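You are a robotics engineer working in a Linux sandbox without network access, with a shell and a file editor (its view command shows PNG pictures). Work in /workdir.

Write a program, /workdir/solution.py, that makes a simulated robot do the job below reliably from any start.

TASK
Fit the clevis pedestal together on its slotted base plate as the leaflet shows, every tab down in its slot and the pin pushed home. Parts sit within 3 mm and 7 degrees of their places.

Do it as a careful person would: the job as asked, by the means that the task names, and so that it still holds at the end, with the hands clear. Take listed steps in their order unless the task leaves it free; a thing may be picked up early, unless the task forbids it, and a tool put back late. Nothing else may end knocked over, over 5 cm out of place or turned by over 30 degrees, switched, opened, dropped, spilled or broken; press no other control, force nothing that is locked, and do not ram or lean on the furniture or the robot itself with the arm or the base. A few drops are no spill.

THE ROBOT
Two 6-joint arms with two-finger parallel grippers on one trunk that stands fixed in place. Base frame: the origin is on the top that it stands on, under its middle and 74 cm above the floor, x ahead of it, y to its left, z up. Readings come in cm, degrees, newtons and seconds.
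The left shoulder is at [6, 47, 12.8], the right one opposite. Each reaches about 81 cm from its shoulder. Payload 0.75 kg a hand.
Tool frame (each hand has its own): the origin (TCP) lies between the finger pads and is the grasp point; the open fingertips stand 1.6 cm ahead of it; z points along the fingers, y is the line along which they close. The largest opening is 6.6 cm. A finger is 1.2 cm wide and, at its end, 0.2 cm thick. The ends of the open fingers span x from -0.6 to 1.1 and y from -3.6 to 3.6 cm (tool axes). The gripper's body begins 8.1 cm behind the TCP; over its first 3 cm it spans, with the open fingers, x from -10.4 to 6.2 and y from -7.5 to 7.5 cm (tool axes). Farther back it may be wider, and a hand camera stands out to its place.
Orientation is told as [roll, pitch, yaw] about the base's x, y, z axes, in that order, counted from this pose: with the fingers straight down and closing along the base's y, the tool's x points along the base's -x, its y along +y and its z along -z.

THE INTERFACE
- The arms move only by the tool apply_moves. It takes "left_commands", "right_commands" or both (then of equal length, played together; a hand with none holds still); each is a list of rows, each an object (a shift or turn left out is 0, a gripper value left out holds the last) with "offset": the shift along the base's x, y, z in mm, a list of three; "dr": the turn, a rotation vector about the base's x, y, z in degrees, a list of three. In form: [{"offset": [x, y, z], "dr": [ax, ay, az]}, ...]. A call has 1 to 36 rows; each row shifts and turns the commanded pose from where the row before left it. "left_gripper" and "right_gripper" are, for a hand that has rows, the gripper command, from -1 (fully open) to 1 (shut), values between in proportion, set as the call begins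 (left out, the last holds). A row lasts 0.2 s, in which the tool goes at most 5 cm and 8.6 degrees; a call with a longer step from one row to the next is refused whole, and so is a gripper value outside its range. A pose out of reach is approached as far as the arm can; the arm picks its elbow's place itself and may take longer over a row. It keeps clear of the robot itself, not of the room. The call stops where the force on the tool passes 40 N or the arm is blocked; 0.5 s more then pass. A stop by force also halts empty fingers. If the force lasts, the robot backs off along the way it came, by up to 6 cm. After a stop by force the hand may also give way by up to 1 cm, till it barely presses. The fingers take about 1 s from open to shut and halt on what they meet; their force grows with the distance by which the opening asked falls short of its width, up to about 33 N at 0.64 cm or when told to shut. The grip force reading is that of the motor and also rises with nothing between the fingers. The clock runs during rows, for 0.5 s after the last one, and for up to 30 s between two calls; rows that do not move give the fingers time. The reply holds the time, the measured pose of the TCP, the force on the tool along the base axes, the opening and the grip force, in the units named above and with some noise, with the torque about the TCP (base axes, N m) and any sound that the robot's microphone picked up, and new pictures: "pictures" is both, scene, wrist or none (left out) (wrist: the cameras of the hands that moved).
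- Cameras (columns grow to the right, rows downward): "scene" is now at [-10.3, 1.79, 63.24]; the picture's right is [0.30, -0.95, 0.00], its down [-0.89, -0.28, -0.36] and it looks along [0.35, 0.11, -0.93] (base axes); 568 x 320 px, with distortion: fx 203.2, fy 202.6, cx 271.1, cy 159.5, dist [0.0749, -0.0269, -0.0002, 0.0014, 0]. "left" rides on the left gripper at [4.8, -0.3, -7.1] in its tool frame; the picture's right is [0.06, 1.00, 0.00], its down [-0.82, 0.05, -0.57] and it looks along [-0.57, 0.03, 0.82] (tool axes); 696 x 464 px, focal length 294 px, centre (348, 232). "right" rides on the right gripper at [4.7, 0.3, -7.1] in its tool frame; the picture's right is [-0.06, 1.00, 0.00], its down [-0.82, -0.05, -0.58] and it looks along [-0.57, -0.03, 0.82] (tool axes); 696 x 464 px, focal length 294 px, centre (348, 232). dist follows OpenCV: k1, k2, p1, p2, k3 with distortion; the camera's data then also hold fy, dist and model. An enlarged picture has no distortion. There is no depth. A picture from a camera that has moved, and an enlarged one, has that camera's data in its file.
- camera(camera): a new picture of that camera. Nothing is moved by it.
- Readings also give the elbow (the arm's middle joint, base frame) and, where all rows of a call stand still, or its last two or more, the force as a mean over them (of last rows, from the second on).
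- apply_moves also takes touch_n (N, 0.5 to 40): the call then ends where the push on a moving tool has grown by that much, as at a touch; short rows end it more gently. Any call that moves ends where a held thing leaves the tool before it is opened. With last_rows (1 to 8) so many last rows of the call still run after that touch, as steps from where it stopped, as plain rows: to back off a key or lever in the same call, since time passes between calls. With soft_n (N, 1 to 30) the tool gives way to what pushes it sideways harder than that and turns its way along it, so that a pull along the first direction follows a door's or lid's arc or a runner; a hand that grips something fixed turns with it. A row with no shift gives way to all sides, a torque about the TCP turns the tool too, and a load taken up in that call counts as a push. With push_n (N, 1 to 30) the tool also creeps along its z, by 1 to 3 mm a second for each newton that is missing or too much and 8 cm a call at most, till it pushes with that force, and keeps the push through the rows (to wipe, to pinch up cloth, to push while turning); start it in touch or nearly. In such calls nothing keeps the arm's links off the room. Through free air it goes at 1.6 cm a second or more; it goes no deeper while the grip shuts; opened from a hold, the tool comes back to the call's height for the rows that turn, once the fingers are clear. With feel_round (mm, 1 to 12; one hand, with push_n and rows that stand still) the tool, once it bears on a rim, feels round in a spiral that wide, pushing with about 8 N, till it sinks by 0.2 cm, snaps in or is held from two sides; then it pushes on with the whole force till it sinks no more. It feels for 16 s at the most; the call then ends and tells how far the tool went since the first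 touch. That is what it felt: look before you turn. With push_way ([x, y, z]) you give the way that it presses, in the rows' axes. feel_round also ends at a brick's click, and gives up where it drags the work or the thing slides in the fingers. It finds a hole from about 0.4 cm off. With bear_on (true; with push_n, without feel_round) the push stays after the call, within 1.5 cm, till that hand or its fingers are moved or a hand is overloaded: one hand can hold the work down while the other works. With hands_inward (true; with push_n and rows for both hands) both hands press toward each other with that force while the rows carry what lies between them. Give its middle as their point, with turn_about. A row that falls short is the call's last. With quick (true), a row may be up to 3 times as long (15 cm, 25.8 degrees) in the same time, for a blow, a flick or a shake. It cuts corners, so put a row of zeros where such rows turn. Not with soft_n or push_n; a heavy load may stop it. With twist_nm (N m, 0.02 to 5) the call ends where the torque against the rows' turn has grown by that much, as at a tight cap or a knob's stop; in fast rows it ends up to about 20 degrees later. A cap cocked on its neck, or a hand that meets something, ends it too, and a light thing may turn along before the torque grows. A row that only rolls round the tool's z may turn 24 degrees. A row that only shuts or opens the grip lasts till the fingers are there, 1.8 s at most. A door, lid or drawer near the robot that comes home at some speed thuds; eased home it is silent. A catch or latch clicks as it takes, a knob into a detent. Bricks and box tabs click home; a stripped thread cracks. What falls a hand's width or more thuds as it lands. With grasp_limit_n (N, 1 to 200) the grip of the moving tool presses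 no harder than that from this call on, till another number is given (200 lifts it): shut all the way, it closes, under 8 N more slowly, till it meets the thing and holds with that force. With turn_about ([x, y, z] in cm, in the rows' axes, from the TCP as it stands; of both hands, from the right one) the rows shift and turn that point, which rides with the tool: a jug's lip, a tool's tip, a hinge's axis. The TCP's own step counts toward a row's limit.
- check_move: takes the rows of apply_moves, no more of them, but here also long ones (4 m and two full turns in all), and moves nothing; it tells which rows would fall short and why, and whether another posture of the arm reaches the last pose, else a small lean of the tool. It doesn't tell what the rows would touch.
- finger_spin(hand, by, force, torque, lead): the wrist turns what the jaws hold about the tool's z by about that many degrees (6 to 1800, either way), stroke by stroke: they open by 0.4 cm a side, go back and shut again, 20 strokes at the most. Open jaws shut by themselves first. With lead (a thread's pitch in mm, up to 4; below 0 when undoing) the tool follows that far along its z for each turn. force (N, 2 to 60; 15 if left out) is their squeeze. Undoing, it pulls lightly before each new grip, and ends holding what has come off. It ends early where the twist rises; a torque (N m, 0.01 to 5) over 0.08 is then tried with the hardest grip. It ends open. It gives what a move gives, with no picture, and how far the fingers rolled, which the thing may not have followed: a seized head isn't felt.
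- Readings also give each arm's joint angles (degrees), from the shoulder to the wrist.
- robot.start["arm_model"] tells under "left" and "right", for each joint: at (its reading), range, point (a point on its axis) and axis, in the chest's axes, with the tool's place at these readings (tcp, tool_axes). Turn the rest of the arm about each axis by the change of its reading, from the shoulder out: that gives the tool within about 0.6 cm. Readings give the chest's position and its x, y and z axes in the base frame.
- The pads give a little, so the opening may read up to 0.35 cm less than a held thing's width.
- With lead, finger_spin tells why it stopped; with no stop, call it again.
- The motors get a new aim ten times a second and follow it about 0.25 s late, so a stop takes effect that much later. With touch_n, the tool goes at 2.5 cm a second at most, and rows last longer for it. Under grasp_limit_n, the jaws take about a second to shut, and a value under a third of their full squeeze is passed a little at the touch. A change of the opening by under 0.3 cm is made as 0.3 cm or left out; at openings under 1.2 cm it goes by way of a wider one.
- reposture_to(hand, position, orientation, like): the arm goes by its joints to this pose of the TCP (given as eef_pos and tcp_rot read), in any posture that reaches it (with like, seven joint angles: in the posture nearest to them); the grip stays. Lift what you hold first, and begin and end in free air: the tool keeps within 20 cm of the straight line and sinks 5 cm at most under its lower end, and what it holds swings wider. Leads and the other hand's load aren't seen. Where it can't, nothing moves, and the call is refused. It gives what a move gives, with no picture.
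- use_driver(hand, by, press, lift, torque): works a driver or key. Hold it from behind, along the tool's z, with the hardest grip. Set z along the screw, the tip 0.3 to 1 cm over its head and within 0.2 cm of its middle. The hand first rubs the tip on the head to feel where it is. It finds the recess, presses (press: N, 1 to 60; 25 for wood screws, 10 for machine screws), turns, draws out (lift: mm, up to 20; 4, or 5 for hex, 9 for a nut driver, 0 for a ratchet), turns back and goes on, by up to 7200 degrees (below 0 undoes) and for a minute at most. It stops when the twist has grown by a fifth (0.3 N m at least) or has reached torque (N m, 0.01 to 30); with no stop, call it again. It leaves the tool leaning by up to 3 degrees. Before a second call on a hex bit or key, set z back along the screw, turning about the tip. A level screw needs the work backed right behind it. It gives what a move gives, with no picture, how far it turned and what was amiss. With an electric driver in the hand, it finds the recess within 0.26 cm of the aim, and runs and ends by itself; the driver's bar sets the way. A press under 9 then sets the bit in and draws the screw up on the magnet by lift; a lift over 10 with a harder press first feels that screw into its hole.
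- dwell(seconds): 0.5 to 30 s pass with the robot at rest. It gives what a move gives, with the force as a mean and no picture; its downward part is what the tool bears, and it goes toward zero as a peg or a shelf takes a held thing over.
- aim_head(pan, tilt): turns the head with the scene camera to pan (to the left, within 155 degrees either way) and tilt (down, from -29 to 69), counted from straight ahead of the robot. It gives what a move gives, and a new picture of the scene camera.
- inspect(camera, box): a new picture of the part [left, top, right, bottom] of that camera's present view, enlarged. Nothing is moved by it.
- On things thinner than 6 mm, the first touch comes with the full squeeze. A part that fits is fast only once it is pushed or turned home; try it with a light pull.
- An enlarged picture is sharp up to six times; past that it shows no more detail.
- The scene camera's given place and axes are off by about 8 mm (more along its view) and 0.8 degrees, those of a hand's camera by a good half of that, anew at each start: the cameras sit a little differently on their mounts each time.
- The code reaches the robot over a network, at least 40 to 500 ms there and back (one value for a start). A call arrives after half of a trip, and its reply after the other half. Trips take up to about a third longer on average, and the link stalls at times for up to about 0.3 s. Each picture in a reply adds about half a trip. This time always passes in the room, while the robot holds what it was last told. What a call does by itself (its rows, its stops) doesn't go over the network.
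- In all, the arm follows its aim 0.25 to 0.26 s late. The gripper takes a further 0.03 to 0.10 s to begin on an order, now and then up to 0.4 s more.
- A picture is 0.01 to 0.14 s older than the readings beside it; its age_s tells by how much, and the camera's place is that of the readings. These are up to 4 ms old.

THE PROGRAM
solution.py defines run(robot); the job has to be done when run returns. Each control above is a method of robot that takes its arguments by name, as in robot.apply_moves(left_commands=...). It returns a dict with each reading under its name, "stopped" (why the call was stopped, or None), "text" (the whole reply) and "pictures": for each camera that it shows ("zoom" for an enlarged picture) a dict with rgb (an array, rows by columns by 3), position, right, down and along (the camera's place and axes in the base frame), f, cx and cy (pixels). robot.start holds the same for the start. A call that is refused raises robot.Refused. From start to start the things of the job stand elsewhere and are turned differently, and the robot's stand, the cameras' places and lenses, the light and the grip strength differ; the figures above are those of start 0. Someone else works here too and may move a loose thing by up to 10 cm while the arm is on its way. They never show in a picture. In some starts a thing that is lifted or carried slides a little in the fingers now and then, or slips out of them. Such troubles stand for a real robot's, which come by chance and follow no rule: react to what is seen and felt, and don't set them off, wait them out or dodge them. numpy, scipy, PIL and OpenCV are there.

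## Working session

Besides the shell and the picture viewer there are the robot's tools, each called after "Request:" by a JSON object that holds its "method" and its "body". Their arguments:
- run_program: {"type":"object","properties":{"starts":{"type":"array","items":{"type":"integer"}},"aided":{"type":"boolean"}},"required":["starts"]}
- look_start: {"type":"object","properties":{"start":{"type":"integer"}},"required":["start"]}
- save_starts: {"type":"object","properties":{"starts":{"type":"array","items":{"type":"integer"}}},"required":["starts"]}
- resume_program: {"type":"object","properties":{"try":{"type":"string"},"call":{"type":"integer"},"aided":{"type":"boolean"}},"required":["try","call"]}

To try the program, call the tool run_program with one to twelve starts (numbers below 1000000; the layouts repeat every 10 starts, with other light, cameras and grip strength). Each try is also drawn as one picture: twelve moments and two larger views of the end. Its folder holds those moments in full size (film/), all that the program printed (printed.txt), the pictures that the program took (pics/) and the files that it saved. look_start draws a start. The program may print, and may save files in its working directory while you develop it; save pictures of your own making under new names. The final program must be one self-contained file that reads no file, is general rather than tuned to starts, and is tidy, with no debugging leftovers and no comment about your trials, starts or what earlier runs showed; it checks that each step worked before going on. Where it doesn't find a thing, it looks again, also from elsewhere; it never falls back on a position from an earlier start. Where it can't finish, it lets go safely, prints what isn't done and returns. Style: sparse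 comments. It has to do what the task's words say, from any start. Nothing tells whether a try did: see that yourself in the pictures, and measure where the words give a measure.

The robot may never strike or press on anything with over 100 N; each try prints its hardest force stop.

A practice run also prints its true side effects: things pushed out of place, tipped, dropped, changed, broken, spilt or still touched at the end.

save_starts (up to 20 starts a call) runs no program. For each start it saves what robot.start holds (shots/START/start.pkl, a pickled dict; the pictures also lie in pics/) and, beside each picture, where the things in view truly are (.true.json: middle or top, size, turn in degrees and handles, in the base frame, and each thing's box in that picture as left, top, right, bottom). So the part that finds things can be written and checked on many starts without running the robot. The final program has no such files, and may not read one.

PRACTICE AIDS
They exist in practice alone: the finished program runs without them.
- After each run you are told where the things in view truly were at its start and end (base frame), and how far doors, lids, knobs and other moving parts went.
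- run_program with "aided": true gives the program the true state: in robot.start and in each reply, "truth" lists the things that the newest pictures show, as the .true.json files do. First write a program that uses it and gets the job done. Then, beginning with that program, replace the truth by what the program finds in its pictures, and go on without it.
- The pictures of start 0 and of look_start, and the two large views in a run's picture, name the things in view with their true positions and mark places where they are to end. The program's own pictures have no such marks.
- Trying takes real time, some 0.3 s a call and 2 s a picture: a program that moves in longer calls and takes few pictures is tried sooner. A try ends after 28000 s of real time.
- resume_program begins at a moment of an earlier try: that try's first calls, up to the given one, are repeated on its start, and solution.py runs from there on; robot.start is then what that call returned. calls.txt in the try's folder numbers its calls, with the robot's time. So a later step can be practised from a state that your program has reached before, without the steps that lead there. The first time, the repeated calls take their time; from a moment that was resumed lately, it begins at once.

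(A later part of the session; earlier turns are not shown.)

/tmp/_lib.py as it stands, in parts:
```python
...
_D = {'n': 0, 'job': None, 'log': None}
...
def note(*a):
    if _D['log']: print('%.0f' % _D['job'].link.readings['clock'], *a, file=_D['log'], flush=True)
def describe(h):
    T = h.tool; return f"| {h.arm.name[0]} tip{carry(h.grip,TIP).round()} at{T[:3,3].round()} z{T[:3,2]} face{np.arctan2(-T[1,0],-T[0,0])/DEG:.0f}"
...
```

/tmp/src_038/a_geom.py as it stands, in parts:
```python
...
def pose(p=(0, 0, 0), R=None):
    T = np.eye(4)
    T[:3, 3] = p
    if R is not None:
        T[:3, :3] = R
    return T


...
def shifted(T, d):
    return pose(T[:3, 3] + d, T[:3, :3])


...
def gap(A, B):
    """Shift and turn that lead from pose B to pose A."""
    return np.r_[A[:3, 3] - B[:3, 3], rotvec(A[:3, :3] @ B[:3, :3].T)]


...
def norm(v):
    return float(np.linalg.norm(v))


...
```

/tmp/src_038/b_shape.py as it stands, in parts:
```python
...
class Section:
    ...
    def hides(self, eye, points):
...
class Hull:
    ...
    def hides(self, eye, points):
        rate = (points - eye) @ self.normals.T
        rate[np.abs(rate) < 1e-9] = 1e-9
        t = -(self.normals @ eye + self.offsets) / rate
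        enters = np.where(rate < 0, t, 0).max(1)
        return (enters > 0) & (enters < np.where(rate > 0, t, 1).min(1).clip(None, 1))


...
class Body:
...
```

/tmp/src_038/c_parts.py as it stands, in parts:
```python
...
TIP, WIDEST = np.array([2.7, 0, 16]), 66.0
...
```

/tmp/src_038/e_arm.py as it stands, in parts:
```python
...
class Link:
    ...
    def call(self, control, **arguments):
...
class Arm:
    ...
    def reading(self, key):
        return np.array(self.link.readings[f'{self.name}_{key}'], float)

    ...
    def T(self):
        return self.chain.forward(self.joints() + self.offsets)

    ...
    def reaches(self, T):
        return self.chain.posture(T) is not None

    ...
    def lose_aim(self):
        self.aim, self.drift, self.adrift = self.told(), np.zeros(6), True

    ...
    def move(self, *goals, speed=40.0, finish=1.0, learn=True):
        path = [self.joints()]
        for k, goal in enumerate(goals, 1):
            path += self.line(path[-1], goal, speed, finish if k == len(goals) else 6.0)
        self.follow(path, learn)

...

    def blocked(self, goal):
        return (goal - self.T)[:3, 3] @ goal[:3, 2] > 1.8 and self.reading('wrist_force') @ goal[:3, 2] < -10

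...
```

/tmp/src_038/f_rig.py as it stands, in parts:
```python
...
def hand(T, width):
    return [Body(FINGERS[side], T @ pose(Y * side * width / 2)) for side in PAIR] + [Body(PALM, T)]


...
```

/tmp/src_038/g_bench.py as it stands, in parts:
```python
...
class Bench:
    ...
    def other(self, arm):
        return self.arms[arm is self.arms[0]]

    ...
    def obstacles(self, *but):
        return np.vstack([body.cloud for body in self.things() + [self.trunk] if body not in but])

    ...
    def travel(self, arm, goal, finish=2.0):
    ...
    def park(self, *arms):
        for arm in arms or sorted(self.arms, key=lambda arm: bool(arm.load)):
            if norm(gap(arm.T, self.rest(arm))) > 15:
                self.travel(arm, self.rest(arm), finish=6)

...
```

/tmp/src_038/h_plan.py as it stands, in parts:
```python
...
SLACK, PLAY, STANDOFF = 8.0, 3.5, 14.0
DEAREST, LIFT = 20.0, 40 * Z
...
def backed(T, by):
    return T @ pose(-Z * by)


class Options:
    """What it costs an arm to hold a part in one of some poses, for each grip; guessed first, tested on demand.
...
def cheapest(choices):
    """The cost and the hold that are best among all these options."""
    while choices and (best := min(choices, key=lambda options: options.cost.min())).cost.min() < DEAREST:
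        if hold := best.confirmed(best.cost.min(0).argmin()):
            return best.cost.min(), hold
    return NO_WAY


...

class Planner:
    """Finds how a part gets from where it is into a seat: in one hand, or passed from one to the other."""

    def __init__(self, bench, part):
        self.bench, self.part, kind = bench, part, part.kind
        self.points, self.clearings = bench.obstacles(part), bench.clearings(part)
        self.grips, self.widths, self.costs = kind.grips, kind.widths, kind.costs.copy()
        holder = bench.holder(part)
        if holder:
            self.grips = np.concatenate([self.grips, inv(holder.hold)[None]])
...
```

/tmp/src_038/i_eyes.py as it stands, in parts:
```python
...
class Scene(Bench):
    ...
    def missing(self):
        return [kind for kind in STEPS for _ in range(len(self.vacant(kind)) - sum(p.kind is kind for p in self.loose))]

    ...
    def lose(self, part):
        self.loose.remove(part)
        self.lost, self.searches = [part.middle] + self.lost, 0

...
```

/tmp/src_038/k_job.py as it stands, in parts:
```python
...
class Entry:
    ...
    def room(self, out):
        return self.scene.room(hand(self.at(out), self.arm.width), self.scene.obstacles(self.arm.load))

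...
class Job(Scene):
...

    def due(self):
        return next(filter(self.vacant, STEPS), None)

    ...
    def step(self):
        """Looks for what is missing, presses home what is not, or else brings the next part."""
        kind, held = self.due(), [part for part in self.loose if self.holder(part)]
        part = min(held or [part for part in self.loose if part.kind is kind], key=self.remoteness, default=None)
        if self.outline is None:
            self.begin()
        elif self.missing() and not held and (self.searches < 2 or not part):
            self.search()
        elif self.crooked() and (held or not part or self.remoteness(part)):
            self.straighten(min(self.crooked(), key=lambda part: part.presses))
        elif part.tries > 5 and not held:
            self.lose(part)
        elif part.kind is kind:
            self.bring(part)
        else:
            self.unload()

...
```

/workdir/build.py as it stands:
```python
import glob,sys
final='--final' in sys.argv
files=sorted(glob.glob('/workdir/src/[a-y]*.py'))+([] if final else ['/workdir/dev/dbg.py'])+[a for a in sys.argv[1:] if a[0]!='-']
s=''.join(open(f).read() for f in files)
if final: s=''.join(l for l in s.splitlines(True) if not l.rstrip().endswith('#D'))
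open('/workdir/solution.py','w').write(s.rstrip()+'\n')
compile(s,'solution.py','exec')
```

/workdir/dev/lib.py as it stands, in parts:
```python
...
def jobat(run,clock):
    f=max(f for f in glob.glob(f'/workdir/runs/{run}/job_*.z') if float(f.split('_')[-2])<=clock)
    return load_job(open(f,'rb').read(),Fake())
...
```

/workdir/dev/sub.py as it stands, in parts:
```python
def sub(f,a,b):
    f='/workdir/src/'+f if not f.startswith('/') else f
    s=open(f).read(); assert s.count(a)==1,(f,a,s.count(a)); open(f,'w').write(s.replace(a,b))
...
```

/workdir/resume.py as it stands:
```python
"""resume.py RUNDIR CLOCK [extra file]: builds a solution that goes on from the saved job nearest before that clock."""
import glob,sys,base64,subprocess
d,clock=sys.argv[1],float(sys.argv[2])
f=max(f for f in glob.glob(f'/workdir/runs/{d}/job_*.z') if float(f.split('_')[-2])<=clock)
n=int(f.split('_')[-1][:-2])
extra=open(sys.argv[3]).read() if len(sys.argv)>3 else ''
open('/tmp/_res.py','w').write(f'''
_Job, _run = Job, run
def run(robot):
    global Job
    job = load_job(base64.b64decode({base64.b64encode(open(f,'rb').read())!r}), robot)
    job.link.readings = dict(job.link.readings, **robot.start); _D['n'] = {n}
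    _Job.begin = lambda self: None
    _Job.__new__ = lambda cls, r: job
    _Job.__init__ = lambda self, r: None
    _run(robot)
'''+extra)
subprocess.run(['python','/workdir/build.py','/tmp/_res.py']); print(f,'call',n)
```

```bash
cd /workdir; cat src/b_shape.py | sed -n 120,258p; cat dev/lib.py; ls runs/037_start76/job_* | tail -22; ls runs/035_start116/job_* | head -30; grep -E "==|TROUBLE|hunt" runs/035_start116/log.txt | head -20 | cut -c1-150;  grep -E "no grip|missed" runs/0*/log.txt | awk -F: '{print $1}' | uniq -c
```

```text
    def __init__(self, corners):
        self.hull = ConvexHull(corners)
        planes = np.unique(self.hull.equations.round(4), axis=0)
        self.normals, self.offsets = planes[:, :3], planes[:, 3]

    def edges(self):
        return np.zeros((0, 14))

    def cloud(self):
        points = []
        for a, b, c in self.hull.points[self.hull.simplices]:
            n = int(max(norm(a - b), norm(b - c), norm(c - a)) / 14) + 1
            points += [a + (b - a) * i / n + (c - a) * j / n for i in range(n + 1) for j in range(n + 1 - i)]
        return thinned(np.vstack([self.hull.points, points]), 8)

    def distance(self, points):
        return (self.normals @ points.T + self.offsets[:, None]).max(0)

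    def hides(self, eye, points):
        rate = (points - eye) @ self.normals.T
        rate[np.abs(rate) < 1e-9] = 1e-9
        t = -(self.normals @ eye + self.offsets) / rate
        enters = np.where(rate < 0, t, 0).max(1)
        return (enters > 0) & (enters < np.where(rate > 0, t, 1).min(1).clip(None, 1))


class Wire:
    """A line that shows from every side and hides nothing."""

    def __init__(self, corners, step=1.5):
        self.corners, self.step = np.array(corners, float), step

    def edges(self):
        return np.array([[*(a + (b - a) * part), *unit(b - a), *Z, *-Z, length, 0]
                         for a, b in zip(self.corners, self.corners[1:])
                         for part, length in pieces(norm(b - a), self.step)])

    def hides(self, eye, points):
        return np.zeros(len(points), bool)


class Shape:
    def __init__(self, *solids):
        self.solids = solids
        self.rows = np.vstack([solid.edges() for solid in solids])

    @cached_property
    def cloud(self):
        return np.vstack([solid.cloud() for solid in self.solids])

    @cached_property
    def middle(self):
        return self.cloud.mean(0)

    @cached_property
    def radius(self):
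        return np.linalg.norm(self.cloud - self.middle, axis=1).max()

    @cached_property
    def envelope(self):
        low, high = self.cloud.min(0), self.cloud.max(0)
        return Shape(Hull(list(product(*zip(low, high)))))

    def outline(self, eye):
        """Points, tangents and lengths of the edges that are turned toward the eye."""
        rows = self.rows
        to_eye = unit(eye - rows[:, :3])
        a, b = (to_eye * rows[:, 6:9]).sum(1), (to_eye * rows[:, 9:12]).sum(1)
        rows = rows[np.choose(rows[:, 13].astype(int), [np.maximum(a, b) > 0.05, np.minimum(a, b) > 0.05, a * b < 0])]
        return rows[:, :3], rows[:, 3:6], rows[:, 12]


class Body:
    def __init__(self, shape, T):
        self.shape, self.T = shape, T

    @property
    def at(self):
        return self.T[:3, 3]

    @property
    def middle(self):
        return carry(self.T, self.shape.middle)

    @property
    def cloud(self):
        return carry(self.T, self.shape.cloud)

    def hides(self, eye, points):
        back = inv(self.T)
        eye, points = carry(back, eye), carry(back, points)
        return np.any([solid.hides(eye, points) for solid in self.shape.solids], axis=0)


def over(body, point):
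    return bool(body.hides(point + 300 * Z, (point - 300 * Z)[None])[0])


def clearance(hulls, points):
    """How near the points come to bodies that are made of hulls."""
    return min(solid.distance(local).min(initial=1e3) for body in hulls
               for local in [carry(inv(body.T), points)] for solid in body.shape.solids)


def block(x0, x1, y0, y1, z0, z1):
    return [(x, y, z) for x in (x0, x1) for y in (y0, y1) for z in (z0, z1)]


def arc(x, y, rx, ry, start, end, n):
    a = np.linspace(start, end, n) * DEG
    return list(zip(x + rx * np.cos(a), y + ry * np.sin(a)))


def circle(x, y, r, n=32):
    return arc(x, y, r, r, 0, 360, n + 1)[:-1]


def box(x, y, w, h):
    return [(x - w / 2, y - h / 2), (x + w / 2, y - h / 2), (x + w / 2, y + h / 2), (x - w / 2, y + h / 2)]


def rounded(w, h, r):
    corners = [(1, 1), (-1, 1), (-1, -1), (1, -1)]
    return [p for k, (i, j) in enumerate(corners)
            for p in arc(i * (w / 2 - r), j * (h / 2 - r), r, r, 90 * k, 90 * k + 90, 5)]


def tab(x, width, z, reach, chamfer=1.2):
    """Outline of a tab on the edge at z, from left to right."""
    a, b, c = x - width / 2, x + width / 2, z + reach - np.sign(reach) * chamfer
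    return [(a, z), (a, c), (a + chamfer, z + reach), (b - chamfer, z + reach), (b, c), (b, z)]


def notch(x, width, z, end, lead=2.0):
    a, b, c = x - width / 2, x + width / 2, z + np.sign(end - z) * lead
    return [(a - lead, z), (a, c), (a, end), (b, end), (b, c), (b + lead, z)]


import glob
_src=''.join(open(f).read() for f in sorted(glob.glob('/workdir/src/[a-y]*.py'))+['/workdir/dev/dbg.py'])
open('/tmp/_lib.py','w').write(_src)
exec(compile(_src,'/tmp/_lib.py','exec'))
import sys,pickle,time,json
sys.path.insert(0,'/workdir')
from mont import mont
np.set_printoptions(suppress=True,precision=2,linewidth=200)
def draw(view,bodies,others=(),s=2,crop=None,gamma=0.75):
    im=cv2.resize((255*(view.rgb/255.)**gamma).astype(np.uint8),None,fx=s,fy=s,interpolation=cv2.INTER_CUBIC); allp=[]
    for k,b in enumerate(bodies):
        t=Trace(view,[b],[o for o in list(bodies)+list(others) if o is not b],limit=5000)
        for p in view.project(t.points):
            q=(p+.5)*s-.5; allp.append(q); cv2.circle(im,tuple((q*16).round().astype(int)),14,[(255,0,0),(255,255,0),(0,255,255),(255,0,255)][k%4],-1,cv2.LINE_AA,4)
    if crop and allp:
        a=np.maximum(np.min(allp,0)-crop,0).astype(int);b=(np.max(allp,0)+crop).astype(int); im=im[a[1]:b[1],a[0]:b[0]]
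    return np.ascontiguousarray(im)
def pan(s,run='014'):
    d=pickle.load(open(f'/workdir/runs/{run}_start{s}/pan.pkl','rb')); T=d['T']
    return View(dict(d,position=T[:3,3]/10,right=T[:3,0],down=T[:3,1],along=T[:3,2]),'scene'),d
KINDS={k.name:k for k in STEPS}; KINDS['slotted base plate']=PLINTH; SHAPES={n:k.shape for n,k in KINDS.items()}
def true_bodies(truth):
    out=[]
    for t in truth:
        if t['name'] not in SHAPES: continue
        sh=SHAPES[t['name']]; c=(sh.rows[:,:3].min(0)+sh.rows[:,:3].max(0))/2
        out.append(Part(KINDS[t['name']],level(*np.array(t['centre'])*10,t['yaw']*DEG)@pose(-c)))
    return out
class Fake:
    class Refused(Exception): pass
    def __init__(s): s.start=pickle.load(open('/workdir/shots/0/start.pkl','rb'))
    def check_move(s,**k): return {'text':''}
def jobat(run,clock):
    f=max(f for f in glob.glob(f'/workdir/runs/{run}/job_*.z') if float(f.split('_')[-2])<=clock)
    return load_job(open(f,'rb').read(),Fake())
def unpack(v):
    T=v['told']; w=View(dict(v,rgb=cv2.imdecode(v['rgb'],1),position=T[:3,3]/10,right=T[:3,0],down=T[:3,1],along=T[:3,2]),v['name']); w.T=v['T']; w.q=v['q']; return w
def put_arm(job, arm, T, width=None):
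    q = arm.chain.posture(T) - arm.offsets; told = arm.chain.forward(q); r = job.link.readings = dict(job.link.readings)
    r[arm.name + '_eef_pos'] = told[:3, 3] / 10
    r[arm.name + '_tcp_rot'] = Rotation.from_matrix(told[:3, :3] @ DOWN).as_euler('xyz', degrees=True)
    r[arm.name + '_joint angles'] = np.insert(q / DEG, 2, 0)
    if width is not None: r[arm.name + '_width'] = width / 10
runs/037_start76/job_0512_249.z
runs/037_start76/job_0542_264.z
runs/037_start76/job_0594_295.z
runs/037_start76/job_0640_303.z
runs/037_start76/job_0699_347.z
runs/037_start76/job_0745_356.z
runs/037_start76/job_0797_398.z
runs/037_start76/job_0831_412.z
runs/037_start76/job_0910_436.z
runs/037_start76/job_0969_464.z
runs/037_start76/job_1018_487.z
runs/037_start76/job_1068_508.z
runs/037_start76/job_1078_524.z
runs/037_start76/job_1114_548.z
runs/037_start76/job_1148_562.z
runs/037_start76/job_1221_588.z
runs/037_start76/job_1274_613.z
runs/037_start76/job_1328_635.z
runs/037_start76/job_1381_657.z
runs/037_start76/job_1391_673.z
runs/037_start76/job_1426_697.z
runs/037_start76/job_1460_711.z
runs/035_start116/job_0000_0.z
runs/035_start116/job_0060_47.z
runs/035_start116/job_0155_81.z
runs/035_start116/job_0209_106.z
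runs/035_start116/job_0238_117.z
runs/035_start116/job_0288_146.z
runs/035_start116/job_0373_169.z
runs/035_start116/job_0442_216.z
runs/035_start116/job_0507_257.z
runs/035_start116/job_0556_266.z
runs/035_start116/job_0608_279.z
runs/035_start116/job_0682_308.z
runs/035_start116/job_0743_331.z
runs/035_start116/job_0753_347.z
runs/035_start116/job_0795_371.z
runs/035_start116/job_0880_394.z
runs/035_start116/job_0942_418.z
runs/035_start116/job_1008_443.z
runs/035_start116/job_1072_467.z
runs/035_start116/job_1137_491.z
runs/035_start116/job_1152_508.z
runs/035_start116/job_1194_532.z
runs/035_start116/job_1276_553.z
runs/035_start116/job_1334_575.z
runs/035_start116/job_1394_598.z
runs/035_start116/job_1457_622.z
runs/035_start116/job_1521_646.z
runs/035_start116/job_1535_663.z
runs/035_start116/job_1668_699.z
runs/035_start116/job_1733_723.z
60 == long web | r tip[ 0.  0. 29.] at[ 197. -179.   57.] z[ 0.  0. -1.] face0 | r tip[ 0.  0. 29.] at[148. -20.  51.] z[ 0.  0. -1.] face97 True
155 == long web | r tip[ 0.  0. 29.] at[ 197. -224.   57.] z[ 0.  0. -1.] face0 | r tip[ 0.  0. 29.] at[183. -17.  51.] z[ 0.  0. -1.] face96 True
209 == cross web | r tip[ 2.  0. 33.] at[ 195. -269.   60.] z[-0.  0. -1.] face-0 | r tip[ 2.  0. 33.] at[171. -66.  55.] z[ 0.  0. -1.] face6 True
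238 TROUBLE stopped in row 12 (right hand): the held thing left the tool; the commanded pose is now the measured one 
288   hunt cross web 822 0.61 [0.4  0.69 0.63 0.58 0.72] [ 193.01 -234.68   22.86] [-0.01 -0.98  0.18] 51
288 TROUBLE no grip suits the cross web 
322 == cross web | r tip[-8. -1. 25.] at[ 209. -231.   37.] z[-0.35  0.12 -0.93] face11 | r tip[-8. -1. 25.] at[311. -11.  71.] z[ 0.    0.71 -0.71] f
373 TROUBLE stopped in row 5 (right hand): the force on the tool passed its limit at 43 N (the readings are from after the stop); the commanded pose i
383 == cross web | r tip[ 2.  0. 33.] at[ 195. -315.   60.] z[-0.01  0.   -1.  ] face-0 | r tip[ 2.  0. 33.] at[171. -66.  55.] z[ 0.  0. -1.] face6 T
442 == cross web | r tip[ 2.  0. 33.] at[ 195. -359.   60.] z[-0.  0. -1.] face-0 | r tip[ 2.  0. 33.] at[167. -21.  55.] z[ 0.  0. -1.] face6 True
507 == cross web | r tip[ 0.  2. 25.] at[ 197. -233.   37.] z[ 0.    0.19 -0.98] face-0 | r tip[ 0.  2. 25.] at[303. -82.  68.] z[ 0.    0.71 -0.71] f
556 TROUBLE stopped in row 4 (right hand): the force on the tool passed its limit at 45 N (the readings are from after the stop); the commanded pose i
558 == cross web | r tip[ 0.  2. 25.] at[ 197. -233.   37.] z[-0.    0.18 -0.98] face-0 | r tip[ 0.  2. 25.] at[303. -82.  68.] z[ 0.    0.71 -0.71] f
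608 TROUBLE the fingers missed the cross web 
615 == cross web | r tip[25. -1. 25.] at[ 161. -234.   37.] z[ 0.34  0.22 -0.92] face-177 | r tip[25. -1. 25.] at[274. -89.  75.] z[-0.    0.72 -0.69]
682 TROUBLE the fingers missed the cross web 
693 == cross web | r tip[44. -2.  1.] at[ 151. -255.   33.] z[-0.01  0.19 -0.98] face59 | r tip[44. -2.  1.] at[258. -97.  52.] z[ 0.    0.71 -0.71] f
743 TROUBLE stopped in row 5 (right hand): the force on the tool passed its limit at 43 N (the readings are from after the stop); the commanded pose i
795   hunt cross web 575 0.46 [0.27 0.65 0.6  0.2  0.57] [ 192.46 -234.3    22.85] [-0.   -0.98  0.18] 19
795 TROUBLE no grip suits the cross web 
      4 runs/015_start2/log.txt
      3 runs/015_start3/log.txt
      4 runs/018_start2/log.txt
      4 runs/018_start3/log.txt
      4 runs/020_start3/log.txt
      4 runs/020_start5/log.txt
      5 runs/023_start22/log.txt
      1 runs/023_start26/log.txt
      2 runs/028_start17/log.txt
      4 runs/028_start32/log.txt
      4 runs/028_start38/log.txt
      2 runs/029_start15/log.txt
     22 runs/030_start42/log.txt
     23 runs/030_start45/log.txt
     21 runs/030_start46/log.txt
     23 runs/030_start47/log.txt
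      2 runs/031_start57/log.txt
      6 runs/035_start116/log.txt
      4 runs/037_start70/log.txt
     13 runs/037_start76/log.txt
      6 runs/037_start77/log.txt
      2 runs/037_start79/log.txt
```

```bash
cd /workdir; sed -n 1,118p src/b_shape.py; cat dev/dbg.py; grep -n "def hand" -A22 src/*.py | head -50
```

```text
# ---------------------------------------------------------------- shapes

FLAT = np.eye(3)
UPRIGHT = np.array([X, Z, -Y]).T
LENGTHWISE = np.array([Y, Z, X]).T


def pieces(length, step):
    n = max(1, round(length / step))
    return [((i + 0.5) / n, length / n) for i in range(n)]


def thinned(points, cell):
    return points[np.unique(np.floor(points / cell), axis=0, return_index=True)[1]]


class Section:
    """A solid that is given by a plane outline with holes."""
    CELL = 0.2

    def __init__(self, loops, axes, step):
        self.loops = []
        for k, loop in enumerate(np.array(loop, float) for loop in loops):
            area = cv2.contourArea(loop.astype(np.float32), oriented=True)
            self.loops.append(loop if (area > 0) == (k == 0) else loop[::-1])
        self.axes, self.step, self.corner = axes, step, self.loops[0].min(0) - self.CELL
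        mask = np.zeros(np.ceil(np.ptp(self.loops[0], axis=0) / self.CELL).astype(int)[::-1] + 3, np.uint8)
        for k, loop in enumerate(self.loops):
            corners = np.round((loop - self.corner) / self.CELL * 16).astype(np.int32)
            cv2.fillPoly(mask, [corners], int(k == 0), shift=4)
        self.solid = cv2.erode(mask, np.ones((3, 3), np.uint8), iterations=2).astype(bool)

    def corners(self):
        """Each corner with the side after it and the direction of the side before it."""
        for loop in self.loops:
            sides = np.roll(loop, -1, 0) - loop
            yield from zip(loop, sides, unit(np.roll(sides, 1, 0)))

    def edges(self):
        """Rows of point, tangent, both faces' normals, length and kind (0 convex, 1 concave, 2 smooth)."""
        rows = np.array(list(self.rows()))
        rows[:, :12] = (rows[:, :12].reshape(-1, 4, 3) @ self.axes.T).reshape(-1, 12)
        return rows

    def hides(self, eye, points):
        eye = np.broadcast_to(eye @ self.axes, points.shape)
        ray = points @ self.axes - eye
        ray[np.abs(ray) < 1e-9] = 1e-9
        a, b = (self.low + 0.2 - eye) / ray, (self.high - 0.2 - eye) / ray
        near = np.maximum(np.minimum(a, b).max(1), 0)
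        far = np.minimum(np.maximum(a, b).min(1), 1 - 0.5 / np.linalg.norm(ray, axis=1))
        hidden = near < far
        if hidden.any():
            t = near[hidden, None] + (far - near)[hidden, None] * np.linspace(0, 1, 20)
            cell = (self.flatten(eye[hidden, None] + t[..., None] * ray[hidden, None]) - self.corner) / self.CELL
            cell = (cell + 0.5).astype(int).clip(0, np.array(self.solid.shape[::-1]) - 1)
            hidden[hidden] = self.solid[cell[..., 1], cell[..., 0]].any(1)
        return hidden


class Prism(Section):
    """The outline drawn out from w0 to w1 along the third axis."""

    def __init__(self, loops, w0, w1, axes=FLAT, step=1.5):
        super().__init__(loops, axes, step)
        self.low, self.high = np.r_[self.loops[0].min(0), w0], np.r_[self.loops[0].max(0), w1]

    def flatten(self, p):
        return p[..., :2]

    def cloud(self):
        inside = np.argwhere(self.solid[::15, ::15])[:, ::-1] * 15 * self.CELL + self.corner
        faces = [np.c_[inside, np.full(len(inside), w)] @ self.axes.T for w in (self.low[2], self.high[2])]
        return thinned(np.vstack([self.edges()[:, :3], *faces]), 3)

    def rows(self):
        w0, w1 = self.low[2], self.high[2]
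        for a, side, s in self.corners():
            t = unit(side)
            for part, length in pieces(norm(side), self.step):
                for w, up in ((w0, -1), (w1, 1)):
                    yield [*(a + side * part), w, *t, 0, 0, 0, up, t[1], -t[0], 0, length, 0]
            kind = 2 if s @ t > np.cos(32 * DEG) else int(s[0] * t[1] < s[1] * t[0])
            for part, length in pieces(w1 - w0, self.step):
                yield [*a, w0 + (w1 - w0) * part, 0, 0, 1, s[1], -s[0], 0, t[1], -t[0], 0, length, kind]


class Lathe(Section):
    """An outline of radius and height, spun about the third axis."""

    def __init__(self, profile, axes=FLAT, step=1.5):
        super().__init__([profile], axes, step)
        (_, w0), (r, w1) = self.loops[0].min(0), self.loops[0].max(0)
        self.low, self.high = np.array([-r, -r, w0]), np.array([r, r, w1])

    def flatten(self, p):
        return np.stack([np.hypot(p[..., 0], p[..., 1]), p[..., 2]], -1)

    def cloud(self):
        return thinned(self.edges()[:, :3], 3)

    def rows(self):
        def spin(r, w, angle):
            return r * np.cos(angle), r * np.sin(angle), w

        half = np.pi / 48
        for a, side, s in self.corners():
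            t = unit(side)
            for angle in np.arange(48) * 2 * half:
                if a[0] > 0:
                    yield [*spin(*a, angle), *spin(1, 0, angle + np.pi / 2), *spin(s[1], -s[0], angle),
                           *spin(t[1], -t[0], angle), 2 * half * a[0], int(s[0] * t[1] < s[1] * t[0])]
                for part, length in pieces(norm(side), self.step) if side[1] else ():
                    yield [*spin(*(a + side * part), angle), *spin(*t, angle), *spin(t[1], -t[0], angle - half),
                           *spin(t[1], -t[0], angle + half), length, 2]


class Hull:


import pickle, time, os
np.set_printoptions(suppress=True, precision=2, linewidth=250)
cv2.setNumThreads(1)
_D = {'n': 0, 'job': None, 'log': None}
def watch_job(job):
    _D['job'] = job; _D['log'] = open('log.txt', 'w')
def note(*a):
    if _D['log']: print('%.0f' % _D['job'].link.readings['clock'], *a, file=_D['log'], flush=True)
def describe(h):
    T = h.tool; return f"| {h.arm.name[0]} tip{carry(h.grip,TIP).round()} at{T[:3,3].round()} z{T[:3,2]} face{np.arctan2(-T[1,0],-T[0,0])/DEG:.0f}"
def snap(tag, views, bodies, others=()):
    if not _D['log'] or not views: return
    ims = []
    for view in views:
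        im = (255 * (view.rgb / 255.) ** .75).astype(np.uint8)
        for k, group in enumerate([bodies[:1], bodies[1:]]):
            if group:
                t = Trace(view, group, [o for o in list(bodies) + list(others) if o not in group], limit=2500)
                for p in view.project(t.points): cv2.circle(im, tuple((p * 16).round().astype(int)), 7, [(255, 0, 0), (255, 255, 0)][k], -1, cv2.LINE_AA, 4)
        ims.append((im[::-1, ::-1, ::-1] if view.name != 'scene' else im[..., ::-1]))
    h = min(len(i) for i in ims)
    cv2.imwrite('d%04.0f_%s.jpg' % (_D['job'].link.readings['clock'], tag), np.hstack([i[:h] for i in ims]))
def keep(job, survey, views=(), lost=(), place=None):
    if not _D['log']: return
    pack = lambda v: dict(name=v.name, rgb=cv2.imencode('.png', v.rgb)[1], f=v.f, cx=v.centre[0] + .5, cy=v.centre[1] + .5, T=v.T, told=v.told, q=v.q)
    truth = job.link.call('camera', camera='scene').get('truth')
    pickle.dump(dict(views=[pack(v) for v in [survey.view, *views]], truth=truth, place=place, job=save_job(job, False), lost=[(p.kind.name, p.T) for p in lost], start={k: v for k, v in (_D.get('start0') or job.link.robot.start).items() if k != 'pictures'}),
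                open('pan%04.0f.pkl' % job.link.readings['clock'], 'wb'))
import io, zlib, base64
def _table(robot):
    t = {k: v for k, v in globals().items() if (isinstance(v, (Shape, Kind)) and k.isupper()) or (isinstance(v, type) and v.__module__ == Shape.__module__)}
    for i, k in enumerate(STEPS):
        t['k%d' % i] = k
        if k.rack: t['r%d' % i] = k.rack
        for j, s in enumerate(k.seats): t['s%d_%d' % (i, j)] = s
    t['robot'] = robot
    return t
def save_job(job, write=True):
    if not _D['log']: return
    ids = {id(v): k for k, v in _table(job.link.robot).items()}
    class P(pickle.Pickler):
        def persistent_id(self, o):
            if isinstance(o, np.ndarray) and o.ndim == 3 and o.dtype == np.uint8: return ('rgb', o.shape)
            return ids.get(id(o))
        def reducer_override(self, o):
            if id(type(o)) in ids: return (object.__new__, (type(o),), dict(vars(o)))
            return NotImplemented
    b = io.BytesIO(); P(b).dump((job, job.link.robot.start.get('arm_model'), _D.get('start0') or job.link.robot.start))
    if not write: return zlib.compress(b.getvalue())
    open('job_%04.0f_%d.z' % (job.link.readings['clock'], _D['n']), 'wb').write(zlib.compress(b.getvalue()))
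def load_job(blob, robot):
    t = _table(robot)
    class U(pickle.Unpickler):
        def persistent_load(self, k): return np.zeros(k[1], np.uint8) if isinstance(k, tuple) else t.get(k)
    job, _, _D['start0'] = U(io.BytesIO(zlib.decompress(blob))).load()
    for p in job.loose + job.built: p.shape = p.kind.shape
    for arm in job.arms: arm.offsets = job.rig.state[job.rig.OFFSETS[arm.name]]
    return job
def count(control, reply):
    _D['n'] += 1
    if reply.get('clock', 0) > _D.get('cap', 1500): raise RuntimeError('cap')
    if reply.get('stopped'): note('    STOP', control, reply['stopped'])
    text = reply.get('text', '')
    if 'sound' in text or 'heard' in text: note('    SOUND', [l for l in text.split('\n') if 'sound' in l or 'heard' in l])
src/f_rig.py:13:def hand(T, width):
src/f_rig.py-14-    return [Body(FINGERS[side], T @ pose(Y * side * width / 2)) for side in PAIR] + [Body(PALM, T)]
src/f_rig.py-15-
src/f_rig.py-16-
src/f_rig.py-17-class Rig:
src/f_rig.py-18-    """Keeps track of the base plate, of the joints' offsets and of how the cameras sit on their mounts."""
src/f_rig.py-19-    PLATE = slice(0, 3)
src/f_rig.py-20-    MOUNT = {'scene': slice(3, 9), 'left': slice(9, 15), 'right': slice(15, 21)}
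src/f_rig.py-21-    OFFSETS = {'left': slice(21, 27), 'right': slice(27, 33)}
src/f_rig.py-22-
src/f_rig.py-23-    def __init__(self, link, arms):
src/f_rig.py-24-        self.link, self.arms = link, {arm.name: arm for arm in arms}
src/f_rig.py-25-        mount, offsets = np.r_[2.5, 3, 6, [0.35 * DEG] * 3], np.array([0.8, 0.8, 0.8, 2.5, 2.5, 2.5]) * DEG
src/f_rig.py-26-        sigma = np.r_[0, 0, 0, 5, 5, 10, [0.6 * DEG] * 3, mount, mount, offsets, offsets]
src/f_rig.py-27-        self.state, self.cov = np.zeros(len(sigma)), np.diag(sigma ** 2)
src/f_rig.py-28-        self.lenses = dict(link.robot.start['pictures'])
src/f_rig.py-29-        self.mounts = {arm.name: inv(arm.told()) @ camera_pose(self.lenses[arm.name]) for arm in arms}
src/f_rig.py-30-        for arm in arms:
src/f_rig.py-31-            arm.offsets = self.state[self.OFFSETS[arm.name]]
src/f_rig.py-32-
src/f_rig.py-33-    @property
src/f_rig.py-34-    def base(self):
src/f_rig.py-35-        return level(*self.state[:2], PLATE, self.state[2])
--
src/f_rig.py:54:    def hands(self):
src/f_rig.py-55-        return [body for arm in self.arms.values() for body in hand(arm.T, arm.width)]
src/f_rig.py-56-
src/f_rig.py-57-    def zoom(self, name, middle, width):
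src/f_rig.py-58-        """An enlarged picture; its middle and width are given in focal lengths."""
src/f_rig.py-59-        lens = self.lenses[name]
src/f_rig.py-60-        size = np.array(lens['rgb'].shape[1::-1])
src/f_rig.py-61-        half = size / 2 * np.clip(width * lens['f'] / size[0], 0.14, 1)
src/f_rig.py-62-        k1, k2 = lens.get('dist', (0, 0))[:2]
src/f_rig.py-63-        r2 = min(middle @ middle, 1.5)
src/f_rig.py-64-        middle = (middle * (1 + k1 * r2 + k2 * r2 ** 2) * lens['f'] + [lens['cx'], lens['cy']]).clip(half, size - half)
src/f_rig.py-65-        corners = np.r_[middle - half, middle + half].round().astype(int).tolist()
src/f_rig.py-66-        return self.link.call('inspect', camera=name, box=corners)['pictures']['zoom']
src/f_rig.py-67-
src/f_rig.py-68-    def panorama(self, pan, f=1000.0):
src/f_rig.py-69-        """The table before the robot in one view, put together from enlarged pictures."""
src/f_rig.py-70-        self.lenses['scene'] = self.link.call('aim_head', pan=pan, tilt=69)['pictures']['scene']
src/f_rig.py-71-        p = carry(inv(self.camera('scene')), block(-40, 440, -460, 500, 0, 0))
src/f_rig.py-72-        low, high = (p[:, :2] / p[:, 2:]).min(0), (p[:, :2] / p[:, 2:]).max(0)
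src/f_rig.py-73-        size, centre = tuple(((high - low) * f).astype(int)), -low * f
src/f_rig.py-74-        total = 0
src/f_rig.py-75-        for part in product((1 / 8, 3 / 8, 5 / 8, 7 / 8), (1 / 6, 3 / 6, 5 / 6)):
src/f_rig.py-76-            tile = self.zoom('scene', low + (high - low) * part, 0.33 * (high - low)[0])
--
src/k_job.py:190:    def hand_over(self, giving, taking, part):
src/k_job.py-191-        giver = giving.arm
```

```bash
cd /workdir; python - <<'E'
exec(open('/workdir/dev/sub.py').read())
sub('h_plan.py','''class Planner:
''','''def dragging(bench, plate):
    """The hold whose fingertips stand just over the face of a plate, with the move that gives the plate most room."""
    points, face = bench.obstacles(plate), plate.shape.solids[0].axes
    tips = np.array([pose(plate.shape.middle, face @ flip @ spin) @ pose(-TIP - 5 * Z)
                     for flip in spun(X, 2) for spin in spun(Z, 12)])
    _, hold = cheapest([Options(arm, plate.T[None], tips, [18] * len(tips), [PLAY], points, LIFT)
                        for arm in bench.arms])
    raised, crowd, least = Body(plate.shape, shifted(plate.T, 2 * Z)), cKDTree(points), np.inf
    for spin in spun(Z, 36) if hold else ():
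        for way in np.outer(range(15, 121, 15), spin @ X):
            goal, place = shifted(hold.tool, way), tuple((plate.middle + way)[:2])
            if (cv2.pointPolygonTest(bench.outline, place, True) < 60 or not hold.arm.reaches(goal)
                    or bench.room(hand(goal, hold.width), points) < 2):
                break
            cramped = (1 - crowd.query(raised.cloud + way)[0] / 15).clip(0).mean()
            cost = cramped + raised.hides(points - way, points).sum() / 100 + norm(way) / 1000
            if cost < least:
                least, hold.away = cost, way
    note('  drag cost', least)  #D
    return hold if least < np.inf else None


class Planner:
''')
sub('e_arm.py','''    def blocked(self, goal):''','''    def wipe(self, way):
        """Has the fingertips bear on what is before them and go along the way."""
        rows = [{'offset': [0, 0, 0]}] * 6 + [{'offset': (way / 30).tolist()}] * 30
        self.link.call('apply_moves', push_n=5, **{self.name + '_commands': rows})
        note('    wipe', self.reading('wrist_force'), self.link.readings['text'].split('head pan')[1][20:].strip().replace('\\n', ' '))  #D
        self.lose_aim()

    def blocked(self, goal):''')
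sub('k_job.py','''    def due(self):''','''    def free_plate(self, part):
        """Draws a plate out from where the fingers cannot get round it, and has it looked for anew."""
        if hold := part.stray and not part.kind.round and dragging(self, part):
            note('== drag', part.kind.name, describe(hold), hold.away)  #D
            self.park(self.other(hold.arm))
            hold.arm.opening = hold.width
            self.travel(hold.arm, backed(hold.tool, 40))
            hold.arm.move(hold.tool, speed=5)
            hold.arm.wipe(hold.away)
            note('    went', gap(hold.arm.T, hold.tool)[:3])  #D
            part.T = shifted(part.T, hold.away)
            hold.arm.move(shifted(hold.arm.T, LIFT), speed=8, learn=False)
        self.lose(part)

    def due(self):''')
sub('k_job.py','''        elif part.tries > 5 and not held:
            self.lose(part)''','''        elif part.tries > 5 and not held:
            self.free_plate(part)''')
E
cat > dev/t_drag.py <<'E'
exec(open('/workdir/dev/lib.py').read())
for run,clock in (('037_start76',800),('035_start116',510),('030_start42',1275),('030_start45',625),('030_start47',480),('030_start46',1400)):
    try: job=jobat(run,clock)
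    except Exception as e: print(run,e); continue
    for part in [p for p in job.loose if p.stray and not p.kind.round]:
        t0=time.time(); h=dragging(job,part)
        print(run,part.kind.name,part.middle,part.T[2,:3],h and (describe(h),h.away),'t %.1f'%(time.time()-t0))
E
python dev/t_drag.py; grep -E "==|TROUBLE|hunt" runs/037_start77/log.txt | grep -B3 -A3 "no grip" | cut -c1-160;  grep -E "==|TROUBLE|hunt" runs/037_start70/log.txt | grep -B3 -A1 -E "no grip|missed" | cut -c1-160
```

```text
037_start76 cross web [ 206.29 -144.46    7.21] [ 0.    0.99 -0.14] ('| r tip[ 0.  5. 20.] at[ 208. -139.   28.] z[ 0.   -0.14 -0.99] face61', array([120.,   0.,   0.])) t 1.8
035_start116 cross web [ 193.53 -235.21   22.64] [-0.    0.98  0.19] ('| r tip[ 0.  5. 20.] at[ 195. -237.   44.] z[ 0.    0.19 -0.98] face59', array([-120.,    0.,    0.])) t 3.6
030_start42 top plate [120.6  207.5   18.45] [-0.01  0.32  0.95] ('| l tip[1. 0. 5.] at[114. 205.  38.] z[ 0.32  0.01 -0.95] face-90', array([ -0., -90.,   0.])) t 1.7
030_start45 end gusset [ 23.82 197.07  14.87] [-0.09  0.89 -0.45] ('| l tip[-4.  5. 16.] at[ 21. 188.  34.] z[ 0.24  0.39 -0.89] face-14', array([-2.6 , 14.77,  0.  ])) t 0.4
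030_start47 end gusset [ 96.51 240.26  15.56] [-0.39  0.87 -0.31] None t 0.1
1044 == clevis lug | l tip[ 0.  0. 27.] at[ 52. 269.  55.] z[ 0.  0. -1.] face180 | l tip[ 0.  0. 27.] at[165.   6. 105.] z[ 0.  0. -1.] face-15 True
1071 TROUBLE the left hand has lost its load 
1127   hunt clevis lug 52 0.68 [0.68 0.68] [-58.43  -7.17  66.83] [0.47 0.36 0.81] 1
1127 TROUBLE no grip suits the clevis lug 
1161 TROUBLE no grip suits the clevis lug 
1197 == clevis lug | l tip[ 0.  0. 27.] at[ 52. 314.  55.] z[ 0. -0. -1.] face-180 | l tip[ 0.  0. 27.] at[164.   6. 105.] z[ 0.  0. -1.] face-15 True
1226 TROUBLE the left hand has lost its load 
1284   hunt clevis lug 28 0.88 [0.88] [-139.42 -127.58  108.78] [0.02 0.42 0.91] 1
1332   hunt clevis lug 351 0.63 [0.34 0.65 0.71 0.69 0.64] [ 35.88 278.68  23.33] [ 0.69  0.71 -0.13] 23
1332 == clevis lug | l tip[-4. -4. 20.] at[ 37. 271.  32.] z[-0.04  0.3  -0.95] face-55 | l tip[-4. -4. 20.] at[ 260. -187.   62.] z[-0.   -0.78 -0.62] face5 | 
1498 TROUBLE no grip suits the clevis lug 
1531 TROUBLE no grip suits the clevis lug 
1580 TROUBLE no grip suits the clevis lug 
1616 TROUBLE no grip suits the clevis lug 
1695   hunt clevis lug 51 0.57 [0.26 0.44 0.83] [-68.81 -89.91  19.79] [0.14 0.66 0.74] 1
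1731   hunt clevis lug 29 0.65 [0.65] [-26.45  31.2  173.51] [ 0.63 -0.02  0.78] 1
1765   hunt clevis lug 365 0.74 [0.61 0.74 0.8  0.74 0.78] [156.92 279.14  15.41] [-0.32 -0.95 -0.02] 56
1253 TROUBLE the left hand has lost its load 
1306   hunt end gusset 283 0.74 [0.73 0.77 0.73 0.8  0.68] [ 90.69 197.48  21.48] [-0.57 -0.82 -0.09] 51
1306 == end gusset | l tip[-17.  -1.  19.] at[100. 199.  45.] z[-0.07 -0.05 -1.  ] face-137 | l tip[-17.  -1.  19.] at[ 262. -178.   72.] z[ 0.   -0.79 -0.61] f
1354 TROUBLE the fingers missed the end gusset 
1363 == end gusset | l tip[-17.  -1.  19.] at[104. 203.  44.] z[-0.07 -0.05 -1.  ] face44 | l tip[-17.  -1.  19.] at[ 267. -177.   71.] z[ 0.   -0.79 -0.61] fac
--
1762 == top plate | l tip[11.  0.  6.] at[145. 202.  31.] z[-0.  0. -1.] face-90 | l tip[11.  0.  6.] at[171. -18.  69.] z[-0.  0. -1.] face-119 True
1797 TROUBLE the left hand has lost its load 
1876   hunt top plate 1467 0.78 [0.69 0.74 0.84 0.78 0.79 0.83 0.76] [134.96  76.53  14.34] [-0.    0.41  0.91] 59
1876 TROUBLE no grip suits the top plate 
1909 == top plate | l tip[13. -0. -2.] at[135.  89.  27.] z[ 0.36 -0.19 -0.91] face-117 | l tip[13. -0. -2.] at[182.   2.  73.] z[ 0.  0. -1.] face-119 True
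--
2085 TROUBLE the left hand has lost its load 
2146   hunt clevis lug 419 0.73 [0.82 0.71 0.76 0.6  0.83] [ 90.71 249.91  18.3 ] [ 0.46 -0.89 -0.03] 66
2146 == clevis lug | l tip[ 3.  1. 17.] at[ 93. 252.  35.] z[-0.16 -0.15 -0.97] face-24 | l tip[ 3.  1. 17.] at[255. 223.  66.] z[-0.   -0.77 -0.64] face-19 | r
2196 TROUBLE the fingers missed the clevis lug 
2202 == clevis lug | l tip[ 3. -1. 17.] at[ 83. 256.  35.] z[ 0.16 -0.27 -0.95] face160 | l tip[ 3. -1. 17.] at[251. 226.  65.] z[-0.   -0.81 -0.58] face166 | r
2246 TROUBLE the clevis lug is not where it was 
2298   hunt clevis lug 337 0.72 [0.65 0.63 0.71 0.76 0.84] [102.03 240.53   8.97] [-0.   -1.   -0.01] 79
2298 == clevis lug | l tip[-3. -1. 19.] at[101. 241.  25.] z[-0.05 -0.33 -0.94] face-98 | l tip[-3. -1. 19.] at[ 250. -185.   66.] z[-0.   -0.79 -0.62] face-150
2345 TROUBLE the fingers missed the clevis lug 
2353 == clevis lug | l tip[ 3.  2. 17.] at[ 97. 240.  23.] z[ 0.    0.01 -1.  ] face-172 | l tip[ 3.  2. 17.] at[251. 223.  62.] z[ 0.   -0.71 -0.71] face145 | 
```

```bash
cd /workdir; grep -n "class Hunt" -A90 src/fa_survey.py; grep -hE "  hunt " runs/03[0-7]*/log.txt | awk '{print $5,$3,$4,$0}' | sort -n | head -24 | cut -c1-170
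```

```text
156:class Hunt:
157-    """Looks for a part that may lie anyhow, among the edges in several views that no known body accounts for."""
158-
159-    def __init__(self, views, known):
160-        self.views, self.known, self.marks = [copy(view) for view in views], known, []
161-        for view in self.views:
162-            trace = Trace(view, known, [], np.inf)
163-            pixels, normals, weights, _ = trace.place(np.eye(4), view.eye)
164-            if len(pixels):
165-                offsets, strengths = view.crossings(pixels, normals, 3)
166-                near = strengths * np.exp(-0.5 * (offsets / 1.5) ** 2)
167-                pixels += normals * np.take_along_axis(offsets, near.argmax(1)[:, None], 1)
168-                view.discount((pixels[:, None] + normals[:, None, ::-1] * [[-2, 2], [2, -2]])[near.max(1) > 0.3])
169-                self.marks.append((view.eye, trace.points, weights * (0.45 - near.max(1))))
170-
171-    @staticmethod
172-    def leads(view, kind, turns, heights, place, reach):
173-        centre, step = np.r_[place[:2], heights.mean()], 1.6 + reach / 100 + kind.shape.radius / 25
174-        scale = view.f / carry(inv(view.T), centre)[2]
175-        grid = np.array(list(product(np.arange(-reach, reach + 1, step), repeat=2)))
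176-        pixels = (view.project(centre) + grid[np.linalg.norm(grid, axis=1) < reach] * scale).astype(int)
177-        pixels = pixels[((pixels > 0) & (pixels < view.size)).all(1)]
178-        found = sweep(view, kind.shape, turns, heights, pixels, 1.1 * step * scale, 200) if len(pixels) else []
179-        return distinct(kind, found, 14)
180-
181-    def refine(self, part, eye):
182-        """Lays a part on all views, whose distance from the eye is only guessed; gives its merit and its fit."""
183-        for mm, depth, degrees, rounds in ((3, 18, 7, 4), (1.5, 3, 3, 2), (0.7, 0, 1, 0)):
184-            S = np.c_[spread(mm, degrees), np.r_[unit(part.middle - eye) * depth, 0, 0, 0]]
185-            found = fit(self.views, [part], self.known, S, part.middle, min(rounds, 1), crowd=300, rounds=rounds)
186-            part.T = found.move @ part.T
187-        hidden = sum(gains[part.hides(eye, points)].sum() for eye, points, gains in self.marks)
188-        return found.amount - 0.3 * found.extent + hidden + 10 * min(part.cloud[:, 2].min() + 3, 0), found, part
189-
190-    def find(self, kind, place, hints):
191-        """Such a part near the place, whose height is that of the ground there, if two views agree on it."""
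192-        turns = attitudes(kind, True)
193-        tried = [self.refine(copy(part), self.views[0].eye) for part in hints
194-                 if part.kind is kind and norm(part.middle - place) < 95]
195-        heights = place[2] + kind.heights(turns, False)
196-        for reach in (95, 20):
197-            tried += [self.refine(part, view.eye) for view in self.views
198-                      for part in self.leads(view, kind, turns, heights, place, reach)]
199-            if not tried:
200-                return None
201-            merit, found, part = max(tried, key=lambda option: option[0])
202-            place, heights = part.middle, np.full(len(turns), part.middle[2])
203-        note('  hunt', kind.name, '%.0f %.2f' % (merit, found.share), found.shares, part.middle, part.T[2, :3], sum(misfit(kind, p.T, part.T) < 3 for _, _, p in tried))  #D
204-        return part if merit > 45 and (found.shares > 0.5).sum() > 1 else None
205-
206-
-23 cross web 934   hunt cross web -23 0.27 [0.56 0.19 0.16] [ 116.32 -355.99   74.93] [-0.79 -0.19  0.59] 1
-22 cross web 1707   hunt cross web -22 0.30 [0.35 0.47 0.16] [ 131.45 -376.86   38.42] [ 0.76 -0.12 -0.64] 1
-21 cross web 1461   hunt cross web -21 0.24 [0.44 0.08] [ 53.78 274.33  70.14] [-0.96 -0.27 -0.04] 1
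-19 cross web 1127   hunt cross web -19 0.26 [0.24 0.07 0.58] [ 183.28 -522.11   50.28] [-0.89 -0.15 -0.43] 1
-13 clevis pin 2202   hunt clevis pin -13 0.25 [0.29 0.23 0.26 0.3  0.2 ] [129.47 178.14  10.79] [ 0.05 -0.04  1.  ] 1
-13 cross web 508   hunt cross web -13 0.29 [0.19 0.53 0.19] [ 125.01 -373.29   50.27] [ 0.83 -0.04 -0.55] 1
-9 clevis pin 2025   hunt clevis pin -9 0.26 [0.22 0.19 0.36 0.35 0.21] [129.02 179.74  10.85] [0.05 0.2  0.98] 2
-8 cross web 2232   hunt cross web -8 0.28 [0.1  0.13 0.53] [127.19 433.34  74.38] [-0.87 -0.2   0.45] 1
-6 clevis pin 1602   hunt clevis pin -6 0.29 [0.22 0.24 0.38 0.32 0.29] [129.11 181.    12.11] [0.01 0.36 0.93] 15
-6 cross web 1267   hunt cross web -6 0.22 [0.08 0.7 ] [-45.45 261.79  92.1 ] [ 0.95 -0.29  0.05] 1
-6 cross web 1838   hunt cross web -6 0.23 [0.1  0.45] [-46.93 262.64  82.55] [ 0.77 -0.61  0.18] 1
-6 cross web 2088   hunt cross web -6 0.28 [0.11 0.58 0.3 ] [ 100.88 -406.53   38.52] [-0.25  0.02  0.97] 1
-5 clevis pin 2263   hunt clevis pin -5 0.29 [0.36 0.2 ] [143.96 475.2   14.37] [ 0.21 -0.11  0.97] 1
-4 clevis pin 1477   hunt clevis pin -4 0.28 [0.19 0.28 0.33 0.27 0.32] [130.7  180.94  12.29] [-0.02 -0.17  0.99] 7
-2 clevis pin 1841   hunt clevis pin -2 0.29 [0.29 0.23 0.35 0.23 0.33] [130.88 180.95  12.25] [-0.01  0.39  0.92] 7
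-1 clevis pin 2325   hunt clevis pin -1 0.29 [0.36 0.13] [136.3  450.28  37.73] [0.81 0.   0.59] 1
-1 cross web 880   hunt cross web -1 0.29 [0.12 0.77] [-32.78 287.64  57.33] [0.54 0.79 0.28] 1
0 clevis pin 1725   hunt clevis pin 0 0.30 [0.38 0.1 ] [135.47 450.29  37.86] [0.81 0.02 0.59] 1
1 cross web 464   hunt cross web 1 0.31 [0.1  0.34] [ 115.87 -479.84   98.61] [0.61 0.68 0.4 ] 1
2 clevis pin 1229   hunt clevis pin 2 0.32 [0.24 0.41] [ 56.4  349.04  30.68] [-0.05 -0.01  1.  ] 1
2 clevis pin 1664   hunt clevis pin 2 0.33 [0.38 0.27] [ 94.71 411.54  16.44] [0.11 0.04 0.99] 1
2 clevis pin 2147   hunt clevis pin 2 0.33 [0.32 0.34] [147.95 465.32  12.18] [ 0.08 -0.11  0.99] 1
3 clevis pin 1540   hunt clevis pin 3 0.29 [0.24 0.3  0.33 0.2  0.33] [149.72 181.    11.73] [ 0.03 -0.19  0.98] 7
3 clevis pin 1902   hunt clevis pin 3 0.28 [0.22 0.25 0.36 0.21 0.34] [141.69 181.18  12.16] [-0.01 -0.03  1.  ] 5
```

```bash
cd /workdir; cat > /tmp/x.py <<'E'
_D['cap']=1150
_step=Job.step
def step(self):
    if not _D.get('once'):
        _D['once']=1
        return self.free_plate([p for p in self.loose if p.stray][0])
    if not any(p.stray for p in self.loose) and not self.missing(): raise RuntimeError('done')
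    _step(self)
Job.step=step
E
python resume.py 037_start76 800 /tmp/x.py; sed -n 396,401p runs/037_start76/calls.txt | cut -c1-150
```

```text
/workdir/runs/037_start76/job_0797_398.z call 398
396 791.3 s inspect
397 797.3 s apply_moves
398 797.5 s camera
399 829.7 s dwell
400 830.9 s aim_head
401 831.1 s inspect
```

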